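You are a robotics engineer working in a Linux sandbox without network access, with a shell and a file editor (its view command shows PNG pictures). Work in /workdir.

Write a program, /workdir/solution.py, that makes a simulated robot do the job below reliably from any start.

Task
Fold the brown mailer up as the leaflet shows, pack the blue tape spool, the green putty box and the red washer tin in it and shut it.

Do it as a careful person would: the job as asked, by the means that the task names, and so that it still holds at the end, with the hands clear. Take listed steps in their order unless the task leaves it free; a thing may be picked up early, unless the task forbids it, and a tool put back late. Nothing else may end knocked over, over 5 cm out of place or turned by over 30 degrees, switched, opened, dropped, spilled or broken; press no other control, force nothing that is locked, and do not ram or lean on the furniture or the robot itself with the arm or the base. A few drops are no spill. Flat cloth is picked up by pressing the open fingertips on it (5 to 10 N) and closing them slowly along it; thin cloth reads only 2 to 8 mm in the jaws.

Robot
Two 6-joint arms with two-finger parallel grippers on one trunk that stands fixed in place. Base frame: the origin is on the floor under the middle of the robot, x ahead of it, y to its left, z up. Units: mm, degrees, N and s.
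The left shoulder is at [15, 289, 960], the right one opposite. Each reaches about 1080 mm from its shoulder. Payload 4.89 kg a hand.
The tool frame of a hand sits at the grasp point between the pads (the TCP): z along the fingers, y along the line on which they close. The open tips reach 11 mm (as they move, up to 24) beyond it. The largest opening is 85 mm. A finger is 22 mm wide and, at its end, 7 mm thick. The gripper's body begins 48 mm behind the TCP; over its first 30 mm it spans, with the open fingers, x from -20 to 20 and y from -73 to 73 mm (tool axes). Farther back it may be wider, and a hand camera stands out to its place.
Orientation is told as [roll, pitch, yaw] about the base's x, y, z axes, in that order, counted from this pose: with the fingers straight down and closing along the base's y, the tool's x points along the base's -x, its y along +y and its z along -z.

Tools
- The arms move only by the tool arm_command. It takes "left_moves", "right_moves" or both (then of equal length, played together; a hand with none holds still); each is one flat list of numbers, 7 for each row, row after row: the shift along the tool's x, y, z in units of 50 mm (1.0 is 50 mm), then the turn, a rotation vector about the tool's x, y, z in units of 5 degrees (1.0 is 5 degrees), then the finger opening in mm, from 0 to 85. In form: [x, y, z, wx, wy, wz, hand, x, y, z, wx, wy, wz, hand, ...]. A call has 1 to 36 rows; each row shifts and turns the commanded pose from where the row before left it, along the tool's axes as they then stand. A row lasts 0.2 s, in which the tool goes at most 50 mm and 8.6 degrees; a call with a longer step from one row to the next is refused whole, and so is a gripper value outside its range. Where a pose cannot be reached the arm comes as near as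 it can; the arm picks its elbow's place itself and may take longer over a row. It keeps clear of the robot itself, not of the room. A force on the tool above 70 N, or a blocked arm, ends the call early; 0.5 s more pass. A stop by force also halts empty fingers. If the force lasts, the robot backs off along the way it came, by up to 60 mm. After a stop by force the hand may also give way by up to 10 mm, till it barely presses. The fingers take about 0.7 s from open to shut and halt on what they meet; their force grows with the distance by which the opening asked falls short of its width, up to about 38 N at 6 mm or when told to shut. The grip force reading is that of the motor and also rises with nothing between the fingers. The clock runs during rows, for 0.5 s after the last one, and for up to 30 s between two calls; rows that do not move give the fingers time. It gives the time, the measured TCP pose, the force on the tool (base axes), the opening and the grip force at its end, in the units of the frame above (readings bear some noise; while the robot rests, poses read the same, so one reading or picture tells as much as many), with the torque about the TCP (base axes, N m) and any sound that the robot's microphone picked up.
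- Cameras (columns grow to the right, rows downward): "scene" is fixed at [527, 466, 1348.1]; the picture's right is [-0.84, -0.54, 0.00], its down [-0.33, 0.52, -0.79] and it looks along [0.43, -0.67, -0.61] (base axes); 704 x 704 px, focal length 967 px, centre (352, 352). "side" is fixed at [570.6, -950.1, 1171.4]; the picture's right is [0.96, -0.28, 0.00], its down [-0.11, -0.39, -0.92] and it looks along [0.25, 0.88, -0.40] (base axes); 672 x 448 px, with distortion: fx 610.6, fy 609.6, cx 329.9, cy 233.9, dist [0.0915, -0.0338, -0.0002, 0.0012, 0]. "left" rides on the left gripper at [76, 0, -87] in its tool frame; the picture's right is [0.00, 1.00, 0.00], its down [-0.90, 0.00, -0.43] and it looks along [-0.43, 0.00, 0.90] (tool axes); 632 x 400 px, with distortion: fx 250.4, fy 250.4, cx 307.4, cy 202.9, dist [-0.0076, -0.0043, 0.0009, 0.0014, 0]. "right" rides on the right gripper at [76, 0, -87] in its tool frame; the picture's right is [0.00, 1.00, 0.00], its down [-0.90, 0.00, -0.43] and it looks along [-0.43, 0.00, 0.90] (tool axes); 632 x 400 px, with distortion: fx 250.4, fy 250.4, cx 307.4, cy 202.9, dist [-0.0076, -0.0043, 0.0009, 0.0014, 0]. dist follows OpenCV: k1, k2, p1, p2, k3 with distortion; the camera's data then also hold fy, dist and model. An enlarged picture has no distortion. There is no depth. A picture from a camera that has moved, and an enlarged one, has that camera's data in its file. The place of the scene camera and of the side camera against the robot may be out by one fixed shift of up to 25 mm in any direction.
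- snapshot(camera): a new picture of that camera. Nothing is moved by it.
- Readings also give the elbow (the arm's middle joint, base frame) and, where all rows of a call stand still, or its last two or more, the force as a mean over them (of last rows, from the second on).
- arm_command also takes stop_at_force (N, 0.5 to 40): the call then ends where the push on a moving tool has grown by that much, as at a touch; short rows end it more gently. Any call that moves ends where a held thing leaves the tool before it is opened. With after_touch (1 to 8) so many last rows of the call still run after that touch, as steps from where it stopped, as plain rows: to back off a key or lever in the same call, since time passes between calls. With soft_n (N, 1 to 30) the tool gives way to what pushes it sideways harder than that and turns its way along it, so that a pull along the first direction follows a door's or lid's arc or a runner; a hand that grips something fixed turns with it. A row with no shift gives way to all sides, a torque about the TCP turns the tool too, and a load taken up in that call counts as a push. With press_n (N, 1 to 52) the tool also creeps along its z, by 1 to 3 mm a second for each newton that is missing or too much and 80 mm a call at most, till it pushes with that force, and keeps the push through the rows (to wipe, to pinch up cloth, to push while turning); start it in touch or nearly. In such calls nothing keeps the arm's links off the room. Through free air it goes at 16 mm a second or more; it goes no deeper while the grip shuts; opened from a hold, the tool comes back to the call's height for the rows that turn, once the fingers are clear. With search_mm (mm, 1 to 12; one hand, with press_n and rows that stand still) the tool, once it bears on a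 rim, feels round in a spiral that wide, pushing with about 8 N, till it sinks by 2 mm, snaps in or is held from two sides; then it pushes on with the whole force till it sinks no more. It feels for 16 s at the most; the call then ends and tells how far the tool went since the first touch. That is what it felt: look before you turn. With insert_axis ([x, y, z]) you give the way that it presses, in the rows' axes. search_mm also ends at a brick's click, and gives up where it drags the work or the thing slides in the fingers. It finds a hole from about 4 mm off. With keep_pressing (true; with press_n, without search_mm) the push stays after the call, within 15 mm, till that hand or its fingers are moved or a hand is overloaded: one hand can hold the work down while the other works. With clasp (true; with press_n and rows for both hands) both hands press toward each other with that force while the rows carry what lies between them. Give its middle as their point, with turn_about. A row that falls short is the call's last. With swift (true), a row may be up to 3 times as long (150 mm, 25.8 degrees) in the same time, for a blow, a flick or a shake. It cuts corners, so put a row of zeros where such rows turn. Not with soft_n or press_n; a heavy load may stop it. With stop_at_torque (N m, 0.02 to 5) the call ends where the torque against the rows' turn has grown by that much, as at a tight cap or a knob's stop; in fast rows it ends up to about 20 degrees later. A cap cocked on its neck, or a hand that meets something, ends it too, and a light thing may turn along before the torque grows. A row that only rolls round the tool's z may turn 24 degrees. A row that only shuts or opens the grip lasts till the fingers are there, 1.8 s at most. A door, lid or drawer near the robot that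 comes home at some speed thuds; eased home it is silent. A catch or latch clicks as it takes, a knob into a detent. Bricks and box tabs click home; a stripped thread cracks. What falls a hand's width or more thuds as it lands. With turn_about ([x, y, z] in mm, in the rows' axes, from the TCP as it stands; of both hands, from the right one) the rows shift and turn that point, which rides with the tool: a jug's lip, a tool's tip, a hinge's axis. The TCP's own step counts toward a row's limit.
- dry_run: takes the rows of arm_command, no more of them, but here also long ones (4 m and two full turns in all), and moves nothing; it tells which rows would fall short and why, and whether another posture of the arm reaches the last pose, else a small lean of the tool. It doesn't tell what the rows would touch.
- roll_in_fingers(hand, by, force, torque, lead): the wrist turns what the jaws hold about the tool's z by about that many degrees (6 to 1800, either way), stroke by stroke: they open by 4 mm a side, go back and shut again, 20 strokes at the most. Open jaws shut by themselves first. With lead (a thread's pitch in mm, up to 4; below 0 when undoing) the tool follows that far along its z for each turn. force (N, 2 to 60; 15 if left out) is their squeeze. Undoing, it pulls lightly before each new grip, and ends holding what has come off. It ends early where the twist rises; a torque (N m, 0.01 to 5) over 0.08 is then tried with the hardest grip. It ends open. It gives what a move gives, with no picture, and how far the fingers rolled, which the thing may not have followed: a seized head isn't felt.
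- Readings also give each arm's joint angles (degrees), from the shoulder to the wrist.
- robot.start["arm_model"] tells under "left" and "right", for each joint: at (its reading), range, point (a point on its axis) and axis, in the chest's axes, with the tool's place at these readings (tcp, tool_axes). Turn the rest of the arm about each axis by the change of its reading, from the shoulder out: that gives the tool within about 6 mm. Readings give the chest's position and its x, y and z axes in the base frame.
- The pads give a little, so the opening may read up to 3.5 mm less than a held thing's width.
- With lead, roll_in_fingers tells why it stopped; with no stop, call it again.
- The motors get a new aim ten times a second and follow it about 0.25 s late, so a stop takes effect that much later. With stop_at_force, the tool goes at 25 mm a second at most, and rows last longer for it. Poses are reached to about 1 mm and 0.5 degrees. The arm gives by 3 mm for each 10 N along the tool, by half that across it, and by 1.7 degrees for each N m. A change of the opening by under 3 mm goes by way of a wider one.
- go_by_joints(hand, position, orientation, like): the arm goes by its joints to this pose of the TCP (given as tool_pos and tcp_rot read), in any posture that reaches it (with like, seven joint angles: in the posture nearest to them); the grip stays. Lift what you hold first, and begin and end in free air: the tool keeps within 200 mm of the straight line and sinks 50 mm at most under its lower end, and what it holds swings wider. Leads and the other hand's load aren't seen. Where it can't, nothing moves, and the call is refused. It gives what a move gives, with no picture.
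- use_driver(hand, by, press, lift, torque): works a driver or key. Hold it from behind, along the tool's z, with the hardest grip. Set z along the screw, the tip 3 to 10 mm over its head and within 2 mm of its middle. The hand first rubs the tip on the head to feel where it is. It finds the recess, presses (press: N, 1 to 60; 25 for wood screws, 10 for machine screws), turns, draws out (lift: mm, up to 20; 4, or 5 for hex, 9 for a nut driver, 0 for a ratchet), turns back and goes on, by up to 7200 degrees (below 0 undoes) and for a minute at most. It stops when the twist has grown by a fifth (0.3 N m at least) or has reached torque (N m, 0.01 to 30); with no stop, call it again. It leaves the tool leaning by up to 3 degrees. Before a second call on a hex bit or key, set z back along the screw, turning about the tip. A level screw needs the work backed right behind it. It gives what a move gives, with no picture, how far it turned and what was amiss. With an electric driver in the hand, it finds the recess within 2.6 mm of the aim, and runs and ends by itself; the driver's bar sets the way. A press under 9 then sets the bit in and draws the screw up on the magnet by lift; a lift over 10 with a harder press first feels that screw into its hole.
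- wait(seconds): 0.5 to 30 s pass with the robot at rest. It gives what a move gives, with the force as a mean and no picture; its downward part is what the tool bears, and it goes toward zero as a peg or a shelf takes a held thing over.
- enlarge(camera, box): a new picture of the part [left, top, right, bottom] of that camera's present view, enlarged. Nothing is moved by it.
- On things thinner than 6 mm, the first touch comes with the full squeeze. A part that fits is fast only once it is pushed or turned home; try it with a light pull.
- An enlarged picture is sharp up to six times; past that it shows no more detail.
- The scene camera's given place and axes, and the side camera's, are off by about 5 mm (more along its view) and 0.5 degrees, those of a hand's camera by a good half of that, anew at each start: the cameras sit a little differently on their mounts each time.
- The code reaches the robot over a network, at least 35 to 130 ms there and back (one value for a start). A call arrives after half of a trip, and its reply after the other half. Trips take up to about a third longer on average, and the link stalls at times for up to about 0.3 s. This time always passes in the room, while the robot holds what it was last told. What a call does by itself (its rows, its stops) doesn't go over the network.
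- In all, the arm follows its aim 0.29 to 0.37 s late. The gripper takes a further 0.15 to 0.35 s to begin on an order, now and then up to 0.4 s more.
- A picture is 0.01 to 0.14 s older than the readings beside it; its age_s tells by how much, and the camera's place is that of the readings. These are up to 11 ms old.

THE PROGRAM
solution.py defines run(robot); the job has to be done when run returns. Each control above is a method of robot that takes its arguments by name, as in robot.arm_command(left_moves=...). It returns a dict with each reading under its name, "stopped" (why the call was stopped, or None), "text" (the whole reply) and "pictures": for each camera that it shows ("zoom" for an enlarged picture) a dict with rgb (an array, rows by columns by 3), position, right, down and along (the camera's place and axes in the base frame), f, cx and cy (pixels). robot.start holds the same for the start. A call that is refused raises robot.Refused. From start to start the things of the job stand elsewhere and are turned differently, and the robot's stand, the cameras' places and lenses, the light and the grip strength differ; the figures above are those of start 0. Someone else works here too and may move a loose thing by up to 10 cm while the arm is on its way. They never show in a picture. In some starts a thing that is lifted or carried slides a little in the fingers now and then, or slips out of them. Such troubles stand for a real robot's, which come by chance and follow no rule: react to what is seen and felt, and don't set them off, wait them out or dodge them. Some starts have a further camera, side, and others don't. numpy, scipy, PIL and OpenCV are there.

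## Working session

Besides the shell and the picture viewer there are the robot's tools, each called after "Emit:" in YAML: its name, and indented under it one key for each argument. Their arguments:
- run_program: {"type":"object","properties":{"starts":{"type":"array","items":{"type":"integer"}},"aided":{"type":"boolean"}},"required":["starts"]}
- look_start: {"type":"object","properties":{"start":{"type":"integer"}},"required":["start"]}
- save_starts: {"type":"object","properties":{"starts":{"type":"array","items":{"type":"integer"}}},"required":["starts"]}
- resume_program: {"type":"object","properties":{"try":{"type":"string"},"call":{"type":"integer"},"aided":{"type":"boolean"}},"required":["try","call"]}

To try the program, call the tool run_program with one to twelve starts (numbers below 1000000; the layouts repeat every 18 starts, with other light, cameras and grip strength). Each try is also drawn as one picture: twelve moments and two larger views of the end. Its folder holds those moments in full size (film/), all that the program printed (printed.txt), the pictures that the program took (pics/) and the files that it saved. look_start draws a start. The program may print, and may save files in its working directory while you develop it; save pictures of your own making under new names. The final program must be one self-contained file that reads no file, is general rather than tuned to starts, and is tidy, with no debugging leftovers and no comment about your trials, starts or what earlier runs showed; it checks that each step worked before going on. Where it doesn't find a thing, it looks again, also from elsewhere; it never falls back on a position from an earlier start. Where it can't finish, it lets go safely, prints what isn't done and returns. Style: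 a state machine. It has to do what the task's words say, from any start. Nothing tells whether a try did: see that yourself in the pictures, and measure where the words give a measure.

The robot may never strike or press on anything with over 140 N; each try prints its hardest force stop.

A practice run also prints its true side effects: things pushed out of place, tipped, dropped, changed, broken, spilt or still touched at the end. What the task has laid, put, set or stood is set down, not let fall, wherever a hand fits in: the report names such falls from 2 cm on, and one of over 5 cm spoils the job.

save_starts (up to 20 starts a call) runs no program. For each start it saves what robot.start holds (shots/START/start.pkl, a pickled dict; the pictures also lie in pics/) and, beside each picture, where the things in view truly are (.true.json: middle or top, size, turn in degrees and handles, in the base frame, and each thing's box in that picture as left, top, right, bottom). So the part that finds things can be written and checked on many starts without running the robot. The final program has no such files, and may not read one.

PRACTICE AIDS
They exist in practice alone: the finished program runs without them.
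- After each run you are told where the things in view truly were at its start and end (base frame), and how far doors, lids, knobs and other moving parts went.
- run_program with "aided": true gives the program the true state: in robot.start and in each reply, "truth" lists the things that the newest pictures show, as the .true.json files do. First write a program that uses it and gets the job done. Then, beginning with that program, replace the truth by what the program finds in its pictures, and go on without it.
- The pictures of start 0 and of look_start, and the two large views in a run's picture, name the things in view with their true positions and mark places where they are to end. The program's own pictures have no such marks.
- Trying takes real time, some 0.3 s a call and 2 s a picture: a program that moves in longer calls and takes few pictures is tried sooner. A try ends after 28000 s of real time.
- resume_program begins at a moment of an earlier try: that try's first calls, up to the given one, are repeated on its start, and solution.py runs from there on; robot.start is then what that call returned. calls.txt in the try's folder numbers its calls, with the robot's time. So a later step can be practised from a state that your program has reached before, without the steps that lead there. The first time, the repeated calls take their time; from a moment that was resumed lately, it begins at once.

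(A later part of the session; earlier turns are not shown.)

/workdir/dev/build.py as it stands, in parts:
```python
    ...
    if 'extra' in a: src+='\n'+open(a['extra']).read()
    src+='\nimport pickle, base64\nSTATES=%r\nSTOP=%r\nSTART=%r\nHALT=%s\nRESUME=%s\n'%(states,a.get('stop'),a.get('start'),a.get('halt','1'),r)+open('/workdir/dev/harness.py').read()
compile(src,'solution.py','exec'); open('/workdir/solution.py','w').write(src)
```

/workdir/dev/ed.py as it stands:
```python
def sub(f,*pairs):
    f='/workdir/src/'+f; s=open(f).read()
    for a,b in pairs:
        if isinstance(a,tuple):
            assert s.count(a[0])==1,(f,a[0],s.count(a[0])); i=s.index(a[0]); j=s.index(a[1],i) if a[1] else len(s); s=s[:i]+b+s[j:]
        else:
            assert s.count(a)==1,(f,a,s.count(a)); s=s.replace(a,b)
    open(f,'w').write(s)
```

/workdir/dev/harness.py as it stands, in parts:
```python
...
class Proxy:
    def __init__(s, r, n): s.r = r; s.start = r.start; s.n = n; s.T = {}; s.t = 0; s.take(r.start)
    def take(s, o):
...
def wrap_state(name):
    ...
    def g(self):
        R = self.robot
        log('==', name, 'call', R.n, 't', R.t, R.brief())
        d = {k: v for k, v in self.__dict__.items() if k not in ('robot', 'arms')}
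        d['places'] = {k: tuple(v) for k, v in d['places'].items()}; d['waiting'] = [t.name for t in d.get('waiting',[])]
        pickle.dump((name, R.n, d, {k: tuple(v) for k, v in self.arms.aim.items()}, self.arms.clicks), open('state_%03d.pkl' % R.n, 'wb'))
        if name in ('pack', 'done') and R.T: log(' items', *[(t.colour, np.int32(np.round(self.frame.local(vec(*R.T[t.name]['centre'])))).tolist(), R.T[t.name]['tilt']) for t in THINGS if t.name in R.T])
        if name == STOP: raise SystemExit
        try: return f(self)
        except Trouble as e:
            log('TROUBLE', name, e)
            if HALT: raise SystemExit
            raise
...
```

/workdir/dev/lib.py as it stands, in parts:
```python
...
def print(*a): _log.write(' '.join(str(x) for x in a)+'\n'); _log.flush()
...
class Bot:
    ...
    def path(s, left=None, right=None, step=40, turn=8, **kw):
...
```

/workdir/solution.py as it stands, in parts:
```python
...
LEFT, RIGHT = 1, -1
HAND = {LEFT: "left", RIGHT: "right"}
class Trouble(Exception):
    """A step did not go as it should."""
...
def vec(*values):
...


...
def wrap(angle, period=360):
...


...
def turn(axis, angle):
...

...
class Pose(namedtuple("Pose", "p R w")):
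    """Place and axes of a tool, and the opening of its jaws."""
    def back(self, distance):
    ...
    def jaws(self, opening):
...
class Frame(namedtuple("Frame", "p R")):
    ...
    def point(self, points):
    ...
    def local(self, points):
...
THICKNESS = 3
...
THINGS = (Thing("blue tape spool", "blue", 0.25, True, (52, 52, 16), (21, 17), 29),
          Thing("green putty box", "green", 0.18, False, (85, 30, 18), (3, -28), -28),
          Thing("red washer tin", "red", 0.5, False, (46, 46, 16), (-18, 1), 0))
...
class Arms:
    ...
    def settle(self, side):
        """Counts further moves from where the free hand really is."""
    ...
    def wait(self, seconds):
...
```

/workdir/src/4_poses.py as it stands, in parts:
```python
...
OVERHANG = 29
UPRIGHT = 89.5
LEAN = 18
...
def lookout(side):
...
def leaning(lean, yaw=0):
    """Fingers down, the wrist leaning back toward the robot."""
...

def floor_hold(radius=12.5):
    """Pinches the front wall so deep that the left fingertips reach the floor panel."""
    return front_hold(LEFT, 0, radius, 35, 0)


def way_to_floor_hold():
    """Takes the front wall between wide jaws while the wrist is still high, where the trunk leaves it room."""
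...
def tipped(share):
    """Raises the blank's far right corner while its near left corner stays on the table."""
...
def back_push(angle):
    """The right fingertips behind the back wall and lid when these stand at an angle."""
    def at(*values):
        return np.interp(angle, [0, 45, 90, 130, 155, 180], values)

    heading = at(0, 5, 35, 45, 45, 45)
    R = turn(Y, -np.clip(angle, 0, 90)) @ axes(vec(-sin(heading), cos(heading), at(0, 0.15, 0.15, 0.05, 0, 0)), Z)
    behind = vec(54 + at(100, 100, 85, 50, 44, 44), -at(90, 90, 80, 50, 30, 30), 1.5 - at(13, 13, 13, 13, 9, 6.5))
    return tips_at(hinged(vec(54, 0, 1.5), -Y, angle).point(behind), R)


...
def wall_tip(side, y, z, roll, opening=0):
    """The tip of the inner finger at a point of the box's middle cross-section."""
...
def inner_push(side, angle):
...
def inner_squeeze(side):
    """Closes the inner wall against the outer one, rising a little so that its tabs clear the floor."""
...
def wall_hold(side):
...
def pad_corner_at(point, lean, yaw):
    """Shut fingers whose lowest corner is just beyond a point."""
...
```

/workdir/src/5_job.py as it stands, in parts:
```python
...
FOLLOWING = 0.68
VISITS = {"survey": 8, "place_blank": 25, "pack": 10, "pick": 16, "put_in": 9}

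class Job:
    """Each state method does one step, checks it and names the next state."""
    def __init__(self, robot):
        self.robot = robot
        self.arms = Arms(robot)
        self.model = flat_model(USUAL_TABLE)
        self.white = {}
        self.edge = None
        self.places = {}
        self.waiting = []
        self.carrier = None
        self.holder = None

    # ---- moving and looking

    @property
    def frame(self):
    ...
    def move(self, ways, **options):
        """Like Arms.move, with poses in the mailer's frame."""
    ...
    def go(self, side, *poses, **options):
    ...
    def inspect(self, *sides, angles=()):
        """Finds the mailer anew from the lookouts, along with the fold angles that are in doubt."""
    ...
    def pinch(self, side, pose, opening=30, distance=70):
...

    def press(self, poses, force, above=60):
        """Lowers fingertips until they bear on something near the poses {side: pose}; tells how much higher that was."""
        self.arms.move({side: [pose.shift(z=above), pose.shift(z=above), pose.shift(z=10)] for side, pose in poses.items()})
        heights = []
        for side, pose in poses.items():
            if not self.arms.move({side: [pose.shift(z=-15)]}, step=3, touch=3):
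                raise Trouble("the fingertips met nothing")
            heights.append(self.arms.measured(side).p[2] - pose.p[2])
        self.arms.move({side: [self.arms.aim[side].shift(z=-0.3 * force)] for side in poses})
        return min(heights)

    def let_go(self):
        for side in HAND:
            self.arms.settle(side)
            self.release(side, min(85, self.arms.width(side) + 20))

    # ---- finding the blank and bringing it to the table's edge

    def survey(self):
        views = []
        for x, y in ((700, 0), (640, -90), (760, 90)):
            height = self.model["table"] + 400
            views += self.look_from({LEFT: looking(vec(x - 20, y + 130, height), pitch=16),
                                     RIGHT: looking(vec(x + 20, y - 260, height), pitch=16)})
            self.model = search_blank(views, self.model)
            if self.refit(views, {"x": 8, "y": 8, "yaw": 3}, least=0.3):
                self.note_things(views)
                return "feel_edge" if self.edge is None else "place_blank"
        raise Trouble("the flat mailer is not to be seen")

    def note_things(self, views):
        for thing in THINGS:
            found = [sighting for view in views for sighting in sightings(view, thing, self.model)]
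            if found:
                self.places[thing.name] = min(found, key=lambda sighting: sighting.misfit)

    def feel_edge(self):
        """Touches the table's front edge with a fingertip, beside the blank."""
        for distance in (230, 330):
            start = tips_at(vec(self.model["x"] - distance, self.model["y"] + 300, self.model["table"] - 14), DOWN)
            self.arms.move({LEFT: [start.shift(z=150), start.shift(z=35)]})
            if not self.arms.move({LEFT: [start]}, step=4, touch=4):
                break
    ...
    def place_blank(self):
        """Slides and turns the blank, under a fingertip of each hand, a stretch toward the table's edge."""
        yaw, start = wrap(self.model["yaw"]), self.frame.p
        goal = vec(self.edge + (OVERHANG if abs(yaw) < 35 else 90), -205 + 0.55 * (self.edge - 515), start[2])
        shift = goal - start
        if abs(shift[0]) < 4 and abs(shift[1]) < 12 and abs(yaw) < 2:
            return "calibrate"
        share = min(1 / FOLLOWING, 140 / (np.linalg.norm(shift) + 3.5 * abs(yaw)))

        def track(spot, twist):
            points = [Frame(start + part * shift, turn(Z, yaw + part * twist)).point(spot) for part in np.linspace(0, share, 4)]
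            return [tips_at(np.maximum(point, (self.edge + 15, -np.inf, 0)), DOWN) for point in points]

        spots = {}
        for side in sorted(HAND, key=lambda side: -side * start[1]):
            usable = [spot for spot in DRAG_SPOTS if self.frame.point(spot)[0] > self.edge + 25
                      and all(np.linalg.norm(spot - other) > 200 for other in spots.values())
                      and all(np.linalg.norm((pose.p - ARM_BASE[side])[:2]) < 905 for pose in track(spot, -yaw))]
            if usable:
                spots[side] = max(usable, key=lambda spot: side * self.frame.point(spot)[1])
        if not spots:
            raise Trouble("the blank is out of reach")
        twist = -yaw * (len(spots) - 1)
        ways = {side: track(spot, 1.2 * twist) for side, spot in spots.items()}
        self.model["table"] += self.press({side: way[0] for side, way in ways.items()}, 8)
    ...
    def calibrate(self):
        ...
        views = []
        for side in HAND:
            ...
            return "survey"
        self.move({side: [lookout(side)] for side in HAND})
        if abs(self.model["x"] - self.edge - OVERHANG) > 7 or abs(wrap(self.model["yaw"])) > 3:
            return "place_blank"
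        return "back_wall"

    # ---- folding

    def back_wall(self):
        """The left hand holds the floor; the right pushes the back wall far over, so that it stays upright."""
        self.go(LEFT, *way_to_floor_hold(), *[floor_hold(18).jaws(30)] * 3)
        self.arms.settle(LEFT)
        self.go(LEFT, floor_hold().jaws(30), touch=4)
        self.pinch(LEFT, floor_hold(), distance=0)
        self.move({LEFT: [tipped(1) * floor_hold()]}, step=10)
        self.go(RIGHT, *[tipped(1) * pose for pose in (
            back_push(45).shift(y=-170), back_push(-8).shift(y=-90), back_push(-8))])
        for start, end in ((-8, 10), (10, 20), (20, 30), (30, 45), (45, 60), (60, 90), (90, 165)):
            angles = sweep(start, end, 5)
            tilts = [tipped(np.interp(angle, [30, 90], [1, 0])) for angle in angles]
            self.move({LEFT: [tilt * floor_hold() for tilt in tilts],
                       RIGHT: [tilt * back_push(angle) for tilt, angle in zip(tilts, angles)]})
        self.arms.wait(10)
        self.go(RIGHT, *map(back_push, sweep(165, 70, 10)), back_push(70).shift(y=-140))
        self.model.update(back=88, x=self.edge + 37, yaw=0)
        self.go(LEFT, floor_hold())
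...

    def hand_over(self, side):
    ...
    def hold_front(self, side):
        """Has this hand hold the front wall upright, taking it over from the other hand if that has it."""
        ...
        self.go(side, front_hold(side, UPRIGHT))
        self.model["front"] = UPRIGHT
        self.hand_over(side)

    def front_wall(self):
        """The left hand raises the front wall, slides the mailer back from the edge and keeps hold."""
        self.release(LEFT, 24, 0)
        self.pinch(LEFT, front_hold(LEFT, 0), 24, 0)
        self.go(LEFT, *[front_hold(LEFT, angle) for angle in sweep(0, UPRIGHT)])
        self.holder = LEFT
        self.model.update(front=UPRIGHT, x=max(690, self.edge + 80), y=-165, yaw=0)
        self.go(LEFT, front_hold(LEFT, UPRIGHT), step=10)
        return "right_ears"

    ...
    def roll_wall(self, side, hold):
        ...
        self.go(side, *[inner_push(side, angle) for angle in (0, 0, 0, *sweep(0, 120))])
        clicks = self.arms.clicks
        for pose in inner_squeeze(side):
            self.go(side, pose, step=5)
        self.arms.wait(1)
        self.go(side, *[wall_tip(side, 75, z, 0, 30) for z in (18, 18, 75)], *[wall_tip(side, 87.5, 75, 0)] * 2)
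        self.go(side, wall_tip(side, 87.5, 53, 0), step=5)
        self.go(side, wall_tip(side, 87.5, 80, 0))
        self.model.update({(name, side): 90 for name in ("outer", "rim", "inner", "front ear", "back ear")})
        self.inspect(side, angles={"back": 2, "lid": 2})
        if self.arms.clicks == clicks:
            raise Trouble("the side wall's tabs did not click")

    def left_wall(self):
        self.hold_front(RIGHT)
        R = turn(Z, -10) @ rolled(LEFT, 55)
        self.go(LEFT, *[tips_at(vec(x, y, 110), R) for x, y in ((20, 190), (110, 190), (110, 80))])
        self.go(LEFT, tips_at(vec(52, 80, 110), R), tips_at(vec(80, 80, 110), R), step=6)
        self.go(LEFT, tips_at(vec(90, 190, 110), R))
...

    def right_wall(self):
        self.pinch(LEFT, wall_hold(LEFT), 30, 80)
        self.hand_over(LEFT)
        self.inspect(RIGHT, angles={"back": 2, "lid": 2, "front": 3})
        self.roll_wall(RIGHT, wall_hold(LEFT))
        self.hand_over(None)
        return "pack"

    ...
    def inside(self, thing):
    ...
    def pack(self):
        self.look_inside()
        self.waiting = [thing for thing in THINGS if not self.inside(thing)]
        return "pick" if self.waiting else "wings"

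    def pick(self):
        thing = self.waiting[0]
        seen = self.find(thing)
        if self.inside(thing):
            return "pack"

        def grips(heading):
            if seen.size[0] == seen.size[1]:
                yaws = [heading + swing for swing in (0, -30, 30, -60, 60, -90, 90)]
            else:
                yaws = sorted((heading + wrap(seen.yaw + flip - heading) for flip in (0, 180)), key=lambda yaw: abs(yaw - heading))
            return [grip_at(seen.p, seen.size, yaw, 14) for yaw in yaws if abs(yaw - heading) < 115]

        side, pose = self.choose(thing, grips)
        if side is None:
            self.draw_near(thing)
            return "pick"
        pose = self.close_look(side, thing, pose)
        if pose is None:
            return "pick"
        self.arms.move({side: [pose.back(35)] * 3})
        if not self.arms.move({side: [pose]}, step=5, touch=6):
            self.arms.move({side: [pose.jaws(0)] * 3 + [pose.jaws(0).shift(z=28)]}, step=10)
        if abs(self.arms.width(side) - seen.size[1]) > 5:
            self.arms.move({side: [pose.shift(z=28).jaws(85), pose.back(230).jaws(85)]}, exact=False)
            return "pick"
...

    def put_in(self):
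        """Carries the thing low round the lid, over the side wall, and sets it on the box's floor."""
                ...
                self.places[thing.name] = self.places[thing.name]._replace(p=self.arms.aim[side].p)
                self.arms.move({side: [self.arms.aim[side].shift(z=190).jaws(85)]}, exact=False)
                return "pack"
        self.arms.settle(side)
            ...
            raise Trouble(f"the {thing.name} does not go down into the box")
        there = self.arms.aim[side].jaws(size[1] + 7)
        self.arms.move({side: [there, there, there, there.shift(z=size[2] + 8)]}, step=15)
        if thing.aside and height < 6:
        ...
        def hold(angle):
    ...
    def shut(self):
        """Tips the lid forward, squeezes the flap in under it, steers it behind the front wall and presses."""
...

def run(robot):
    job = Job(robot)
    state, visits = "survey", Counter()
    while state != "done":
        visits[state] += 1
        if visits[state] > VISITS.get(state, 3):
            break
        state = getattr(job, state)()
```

```bash
cd /workdir; for s in 23 34; do sed -n '/== right_ears/,/== pack/p' runs/040_start$s/log.txt | grep -E "^(==| fit|TROUBLE)|!" | sed -E 's/stopped in row ([0-9]+) \([a-z ]*\): the force on the tool changed.*/touch/; s/T [0-9]+,-?[0-9]+,[0-9]+ //' | cut -c1-175; echo; done; sed -n '/== shut/,$p' runs/040_start23/log.txt | sed -E 's/ (lwt|rwt|liw|riw)[0-9]+//g' | cut -c1-130
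```

```text
== right_ears call 71 t 159.2 y0 t0 bw85 fw90 lbe-23 rbe-18 rlw5
 fit 73 r q0.53 x=698.4 y=-164.0 yaw=0.1 back=86.9 lid=0.4 err [-1.6  1.   0.1]
 fit 81 r q0.55 x=699.5 y=-164.5 yaw=0.2 back=87.4 lid=1.0 rfe=88.0 rbe=87.5 err [-0.5 -0.5  0.2]
== left_ears call 81 t 194.3 y0 t0 bw85 fw90 lbe-23 rlw6
 fit 87 l q0.68 x=699.5 y=-165.6 yaw=0.1 back=84.6 lid=0.1 err [-0.5 -0.6  0.1]
 fit 95 l q0.64 x=699.4 y=-165.2 yaw=0.1 back=83.8 lid=0.0 lfe=88.0 lbe=88.1 err [-0.6 -0.2  0.1]
== left_wall call 95 t 242.0 y0 t0 bw83 fw89 rlw6
  . 115 l[698,-79,805] F[-7,1,16] w0.1 y0 t1 bw87 fw88 liw96 lwt85 rlw6 ! heard: click, click
 fit 118 l q0.65 x=698.7 y=-166.1 yaw=0.0 back=85.6 lid=0.9 err [-1.3 -0.1  0. ]
== right_wall call 118 t 285.9 y0 t1 bw87 fw88 liw94 lwt85 rlw6
 fit 123 r q0.72 x=698.1 y=-167.5 yaw=0.5 back=86.4 lid=1.6 front=87.4 err [-1.9  1.5  0.5]
  . 140 r[698,-254,804] F[-6,2,19] w0.0 y0 t0 bw87 fw84 liw95 lwt85 riw94 rlw6 ! heard: click, click
 fit 143 r q0.65 x=694.6 y=-169.5 yaw=0.7 back=85.8 lid=1.3 err [-3.4 -0.5  0.7]
== pack call 144 t 333.8 y0 t0 bw87 fw84 liw94 lwt85 rlw6 rwt86

== right_ears call 71 t 161.7 y0 t0 bw83 fw88 lbe-21 rbe-17
 fit 73 r q0.51 x=751.3 y=-163.8 yaw=-0.2 back=86.4 lid=1.8 err [ 1.3  0.2 -0.2]
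 fit 81 r q0.63 x=750.7 y=-164.6 yaw=-0.2 back=85.8 lid=1.9 rfe=88.2 rbe=87.4 err [ 0.7  0.4 -0.2]
== left_ears call 81 t 196.9 y0 t1 bw83 fw88 lbe-21
 fit 87 l q0.62 x=752.1 y=-164.8 yaw=-0.3 back=87.2 lid=2.1 err [ 1.1  0.2 -0.3]
 fit 95 l q0.64 x=751.8 y=-164.2 yaw=-0.2 back=87.0 lid=2.2 lfe=88.0 lbe=87.5 err [ 0.8  0.8 -0.2]
== left_wall call 95 t 244.9 y0 t1 bw84 fw88
  . 115 l[751,-77,805] F[-4,-1,13] w0.0 y0 t0 bw87 fw89 liw97 lwt82 ! heard: click, click
 fit 118 l q0.65 x=753.1 y=-164.1 yaw=-0.2 back=86.0 lid=1.8 err [ 1.1 -0.1 -0.2]
== right_wall call 118 t 292.5 y0 t0 bw87 fw89 liw97 lwt82
 fit 123 r q0.72 x=752.0 y=-163.4 yaw=0.0 back=85.6 lid=1.9 front=87.6 err [-0.   0.6  0. ]
  . 135 r[753,-252,762] F[1,0,1] w15.8 y0 t0 bw87 fw84 liw98 lwt82 riw103 rwt76 ! stopped in row 1 (right hand): the held thing left the tool; the comma
  . 141 r[751,-250,805] F[-7,0,18] w0.0 y0 t0 bw87 fw84 liw98 lwt82 riw96 rwt84 ! heard: click, click
 fit 144 r q0.55 x=748.6 y=-164.0 yaw=-0.4 back=85.2 lid=1.7 err [-2.4  0.  -0.4]
== pack call 145 t 346.9 y0 t0 bw87 fw83 liw97 lwt82 riw96 rwt84

== shut call 295 t 614.9 T 690,-172,722 y1 t0 bw87 fw83 tf51
  . 296 r[722,-192,949] F[0,-1,0] w85.4 T 690,-172,722 y1 t0 bw87 fw83 tf51
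  . 297 r[673,-192,883] F[1,0,2] w85.4 T 688,-172,721 y1 t0 bw87 fw83 l28 tf51
  . 298 r[690,-191,882] F[1,0,2] w56.4 T 688,-172,722 y0 t0 bw87 fw83 l28 tf51
  . 299 r[690,-192,861] F[-2,-1,4] w56.7 T 689,-172,721 y1 t0 bw87 fw83 l30 tf89
  . 300 r[690,-192,859] F[-2,-1,4] w43.6 T 689,-172,721 y1 t0 bw87 fw83 l30 tf113
  . 301 l[597,-85,848] F[1,1,0] w23.6 T 689,-172,721 y1 t0 bw91 fw83 l30 tf113
  . 302 r[680,-192,852] F[0,2,4] w44.5 T 689,-172,721 y1 t0 bw91 fw83 l37 tf112
  . 303 r[668,-192,839] F[0,-1,3] w44.5 T 690,-171,721 y1 t0 bw91 fw83 l48 tf112
  . 304 r[660,-192,828] F[-1,0,3] w44.7 T 690,-172,721 y1 t0 bw91 fw83 l56 tf111
  . 305 r[656,-192,821] F[0,1,2] w44.6 T 690,-172,721 y1 t0 bw91 fw83 l61 tf111
  . 306 r[652,-192,813] F[-1,1,3] w44.9 T 690,-171,721 y1 t0 bw91 fw83 l66 tf110
  . 307 r[652,-193,822] F[1,-1,3] w57.0 T 685,-173,721 y1 t0 bw91 fw83 l67 tf98
  . 308 r[648,-193,798] F[0,0,4] w57.0 T 685,-173,721 y1 t0 bw91 fw83 l91 tf88
  . 309 l[597,-85,848] F[0,0,-1] w23.6 r[648,-193,798] F[0,-1,3] w57.0 T 685,-173,721 y1 t0 bw91 fw83 l91 tf88
  . 310 r[647,-191,887] F[0,-1,0] w56.3 T 685,-173,721 y1 t0 bw91 fw83 l91 tf88
  . 311 l[673,44,959] F[0,-1,0] w85.0 r[681,-387,959] F[1,-1,0] w83.5 T 685,-173,721 y1 t0 bw91 fw83 l91 tf88
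 fit 313 lr q0.88 x=681.6 y=-173.1 yaw=1.3 front=86.6 back=88.0 lid=90.0 err [-3.4 -0.1  0.3]
== end 313 654.9 T 685,-173,721 y1 t0 bw91 fw83 l91 tf88 edge 620.2 table 719.808696284493 mounts [-1.6 -1.8  1.   0.1 -0.1  0.  -
```

```bash
cd /workdir; cat > /tmp/e.py <<'E'
import sys; sys.path.insert(0,'/workdir/dev')
from ed import sub
sub('4_poses.py',
('def floor_hold(radius=12.5):','def floor_hold(radius=9):'),
('behind = vec(54 + at(100, 100, 85, 50, 44, 44), -at(90, 90, 80, 50, 30, 30)','behind = vec(54 + at(140, 125, 85, 50, 44, 44), -at(80, 80, 80, 50, 30, 30)'))
sub('5_job.py',
('''        self.holder = None

''','''        self.holder = None
        self.failed = None

'''),
(('    def let_go(self)','    # ---- finding'),'''    def let_go(self):
        """Sets down what is carried, lets go of the card and takes both hands up."""
        for side in HAND:
            self.arms.settle(side)
        if self.carrier:
            self.put_aside()
        self.holder = None
        for side in HAND:
            pose = self.arms.aim[side].jaws(np.clip(self.arms.width(side) + 10, 24, 85))
            way = [pose] * 3 + [pose.back(90)]
            if pose.R[2, 2] > -0.3 and pose.R[0, 2] > 0.7:
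                way = [pose] + [self.frame * step for step in way_to_floor_hold()[::-1]]
            if pose.p[2] < self.model["table"] + 235:
                self.arms.move({side: way}, exact=False)
                self.arms.move({side: [self.arms.aim[side].shift(z=60)]}, exact=False)

    def recover(self):
        """Lets go, sees how the mailer stands now and takes up the step that failed."""
        self.let_go()
        if self.failed in ("take_floor", "back_wall", "front_wall"):
            self.model["front"] = 0
            self.inspect(LEFT, RIGHT, angles={"front": 20, "back": 35, "lid": 3})
            if self.model["back"] > 78 and self.model["front"] > 30:
                return "slide_back"
            return "place_blank"
        if self.failed in ("slide_back", "right_ears", "left_ears", "left_wall"):
            self.model["front"] = 65
            self.inspect(LEFT, RIGHT, angles={"front": 15, "back": 5, "lid": 2})
        return {"pick": "pack", "put_in": "pack", "calibrate": "survey"}.get(self.failed, self.failed)

'''),
('''            return "calibrate"
        share''','''            return "calibrate" if self.model["back"] < 10 else "take_floor"
        share'''),
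('''if self.frame.point(spot)[0] > self.edge + 25
''','''if self.frame.point(spot)[0] > self.edge + 25
                      and (spot[0] < 54 or self.model["back"] < 10)
'''),
(('        self.move({side: [lookout(side)] for side in HAND})\n        if abs(','        self.move({LEFT: [tipped(1)'),'''        self.move({side: [lookout(side)] for side in HAND})
        return "take_floor" if self.overhangs() else "place_blank"

    def overhangs(self):
        return abs(self.model["x"] - self.edge - OVERHANG) < 7 and abs(wrap(self.model["yaw"])) < 3

    # ---- folding

    def take_floor(self):
        """The left hand pinches the overhanging front wall and, beyond its crease, the floor."""
        self.go(LEFT, *way_to_floor_hold(), *[floor_hold(18).jaws(30)] * 3)
        self.arms.settle(LEFT)
        self.go(LEFT, floor_hold().jaws(30), touch=4)
        self.pinch(LEFT, floor_hold(), distance=0)
        pinched = self.frame.p
        self.inspect(RIGHT)
        if np.linalg.norm(self.frame.p - pinched) > 8:
            raise Trouble("the blank has been moved")
        self.model.update(x=pinched[0], y=pinched[1])
        return "back_wall"

    def back_wall(self):
        """The right hand gets under the lid and pushes the back wall far over, so that it stays upright."""
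'''),
('((-8, 10), (10, 20), (20, 30), (30, 45), (45, 60), (60, 90), (90, 165))','((-8, 30), (30, 60), (60, 90), (90, 165))'),
('''for tilt, angle in zip(tilts, angles)]})
''','''for tilt, angle in zip(tilts, angles)]})
            if self.arms.width(LEFT) > 7.5:
                raise Trouble("the floor has twisted out of the left hand's pinch")
'''),
('x=self.edge + 37','x=self.edge + 34'),
('''        """The left hand raises the front wall, slides the mailer back from the edge and keeps hold."""''','''        """The left hand shifts its pinch to the front wall's edge and raises it."""'''),
('''        self.model.update(front=UPRIGHT, x=max(690, self.edge + 80), y=-165, yaw=0)
''','''        self.model["front"] = UPRIGHT
        return "slide_back"

    def slide_back(self):
        """Slides the mailer onto the table by its front wall, and keeps hold."""
        self.hold_front(LEFT)
        self.model.update(x=max(690, self.edge + 80), y=-165, yaw=0)
'''),
(('        clicks = self.arms.clicks\n','    def left_wall'),'''        clicks = self.arms.clicks
        for depth in (53, 51, 49):
            for pose in inner_squeeze(side):
                self.go(side, pose, step=5)
            self.arms.wait(1)
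            self.go(side, *[wall_tip(side, 75, z, 0, 30) for z in (18, 18, 75)], *[wall_tip(side, 87.5, 75, 0)] * 2)
            self.go(side, wall_tip(side, 87.5, depth, 0), step=5)
            self.go(side, wall_tip(side, 87.5, 80, 0))
            if self.arms.clicks > clicks:
                break
            self.go(side, *[wall_tip(side, 54, 100, 10, 50)] * 3, inner_push(side, 120))
        else:
            raise Trouble("the side wall's tabs do not click")
        self.model.update({(name, side): 90 for name in ("outer", "rim", "inner", "front ear", "back ear")})
        self.inspect(side, angles={"back": 2, "lid": 2})

'''),
('''        self.pinch(LEFT, wall_hold(LEFT), 30, 80)
''','''        self.inspect(LEFT, angles={"back": 2, "lid": 2, "front": 3})
        self.pinch(LEFT, wall_hold(LEFT), 30, 80)
''') if 0 else ('        self.hand_over(None)\n','        self.hand_over(None)\n'),
('''        self.waiting = [thing for thing in THINGS if not self.inside(thing)]
        return "pick" if self.waiting else "wings"
''','''        self.waiting = [thing for thing in THINGS if not self.inside(thing)]
        self.strays = [thing for thing in THINGS if self.inside(thing) and self.in_the_way(thing) and self.nudges[thing.name] < 3]
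        return "tidy" if self.strays else "pick" if self.waiting else "wings"

    def in_the_way(self, thing):
        """Whether a packed thing lies where the flap or the wings come down, or where another thing is to go."""
        seen = self.places[thing.name]
        length, width, _ = seen.size
        x, y, _ = self.frame.local(seen.p)
        spine = turn(Z, seen.yaw - self.model["yaw"]) @ X * (length - width) / 2
        if x - abs(spine[0]) - width / 2 < -45 or abs(y) + abs(spine[1]) + width / 2 > 79:
            return True
        return bool(self.waiting) and np.hypot(x - thing.slot[0], y - thing.slot[1] - thing.aside) > 12

    def tidy(self):
        """Slides a packed thing toward its place, under a fingertip."""
        thing = self.strays[0]
        self.nudges[thing.name] += 1
        seen = self.places[thing.name]
        top = self.frame.local(seen.p) + (THICKNESS + seen.size[2]) * Z
        shift = vec(thing.slot[0], thing.slot[1] + thing.aside, top[2]) - top
        finger = pad_corner_at(np.clip(top, (-26, -62, 0), (30, 62, 60)), LEAN, 0)
        self.go(RIGHT, finger.shift(-40, 0, 150))
        self.press({RIGHT: self.frame * finger.shift(z=12)}, 5, above=50, below=22)
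        self.arms.move({RIGHT: [self.arms.aim[RIGHT].shift(*self.frame.R @ shift)]}, step=5)
        self.arms.move({RIGHT: [self.arms.aim[RIGHT].shift(z=70), self.arms.aim[RIGHT].shift(x=-40, z=200)]})
        return "pack"
'''),
('''        self.waiting = []
''','''        self.waiting = []
        self.strays = []
        self.nudges = Counter()
'''),
('def press(self, poses, force, above=60):','def press(self, poses, force, above=60, below=15):'),
('pose.shift(z=-15)]}, step=3','pose.shift(z=-below)]}, step=3'),
('''    def put_in(self):''','''    def put_aside(self):
        """Sets the carried thing down on the table beside the box."""
        side, self.carrier = self.carrier, None
        x, y, z = self.frame.local(self.arms.aim[side].p)
        if abs(y) < 170 and x < 100:
            self.go(side, *[Pose(vec(x, to, 90), leaning(LEAN), 0) for to in (y, side * 200)])
        self.arms.move({side: [self.arms.aim[side].shift(z=-100)]}, step=5, touch=4, exact=False)
        seen = self.places[self.waiting[0].name]
        self.places[self.waiting[0].name] = seen._replace(p=self.arms.aim[side].p)

    def put_in(self):'''),
('''                self.arms.move({side: [self.arms.aim[side].shift(z=190).jaws(85)]}, exact=False)
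''','''                self.carrier = None
                self.arms.move({side: [self.arms.aim[side].shift(z=190).jaws(85)]}, exact=False)
'''),
('''        there = self.arms.aim[side].jaws(size[1] + 7)
''','''        self.carrier = None
        there = self.arms.aim[side].jaws(size[1] + 7)
'''),
(('def run(robot):',None),'''def run(robot):
    job = Job(robot)
    state, visits = "survey", Counter()
    while state != "done":
        visits[state] += 1
        if visits[state] > VISITS.get(state, 3):
            return job.give_up(job.failed if state == "recover" else state)
        try:
            state = getattr(job, state)()
        except (Trouble, robot.Refused) as trouble:
            print(f"{state}: {trouble}")
            if state != "recover":
                job.failed = state
            state = "recover"
    print("The mailer is folded, packed and shut.")
'''),
('''    # ---- finding the blank''','''    def give_up(self, state):
        try:
            self.let_go()
        except (Trouble, self.robot.Refused) as trouble:
            print(f"The hands could not be taken clear: {trouble}")
        packed = [thing.name for thing in THINGS if self.inside(thing)]
        print(f"Not done: the step '{state}' and all after it, so the mailer is not shut. Packed: {packed or 'nothing'}.")

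    # ---- finding the blank'''),
('"pack": 10, "pick": 16, "put_in": 9}','"pack": 20, "tidy": 9, "pick": 16, "put_in": 9, "recover": 8}'))
s=open('/workdir/dev/harness.py').read()
s=s.replace("s.r = r; s.start = r.start;","s.r = r; s.Refused = r.Refused; s.start = r.start;")
s=s.replace("for t in d.get('waiting',[])]","for t in d.get('waiting',[])]; d['strays'] = []")
open('/workdir/dev/harness.py','w').write(s)
E
python3 /tmp/e.py; python3 dev/build.py halt=0; grep -n "^STATES" solution.py
```

```text
1264:STATES=['back_wall', 'calibrate', 'feel_edge', 'flap', 'front_wall', 'left_ears', 'left_wall', 'pack', 'pick', 'place_blank', 'put_in', 'recover', 'right_ears', 'right_wall', 'shut', 'slide_back', 'survey', 'take_floor', 'tidy', 'wings']
```

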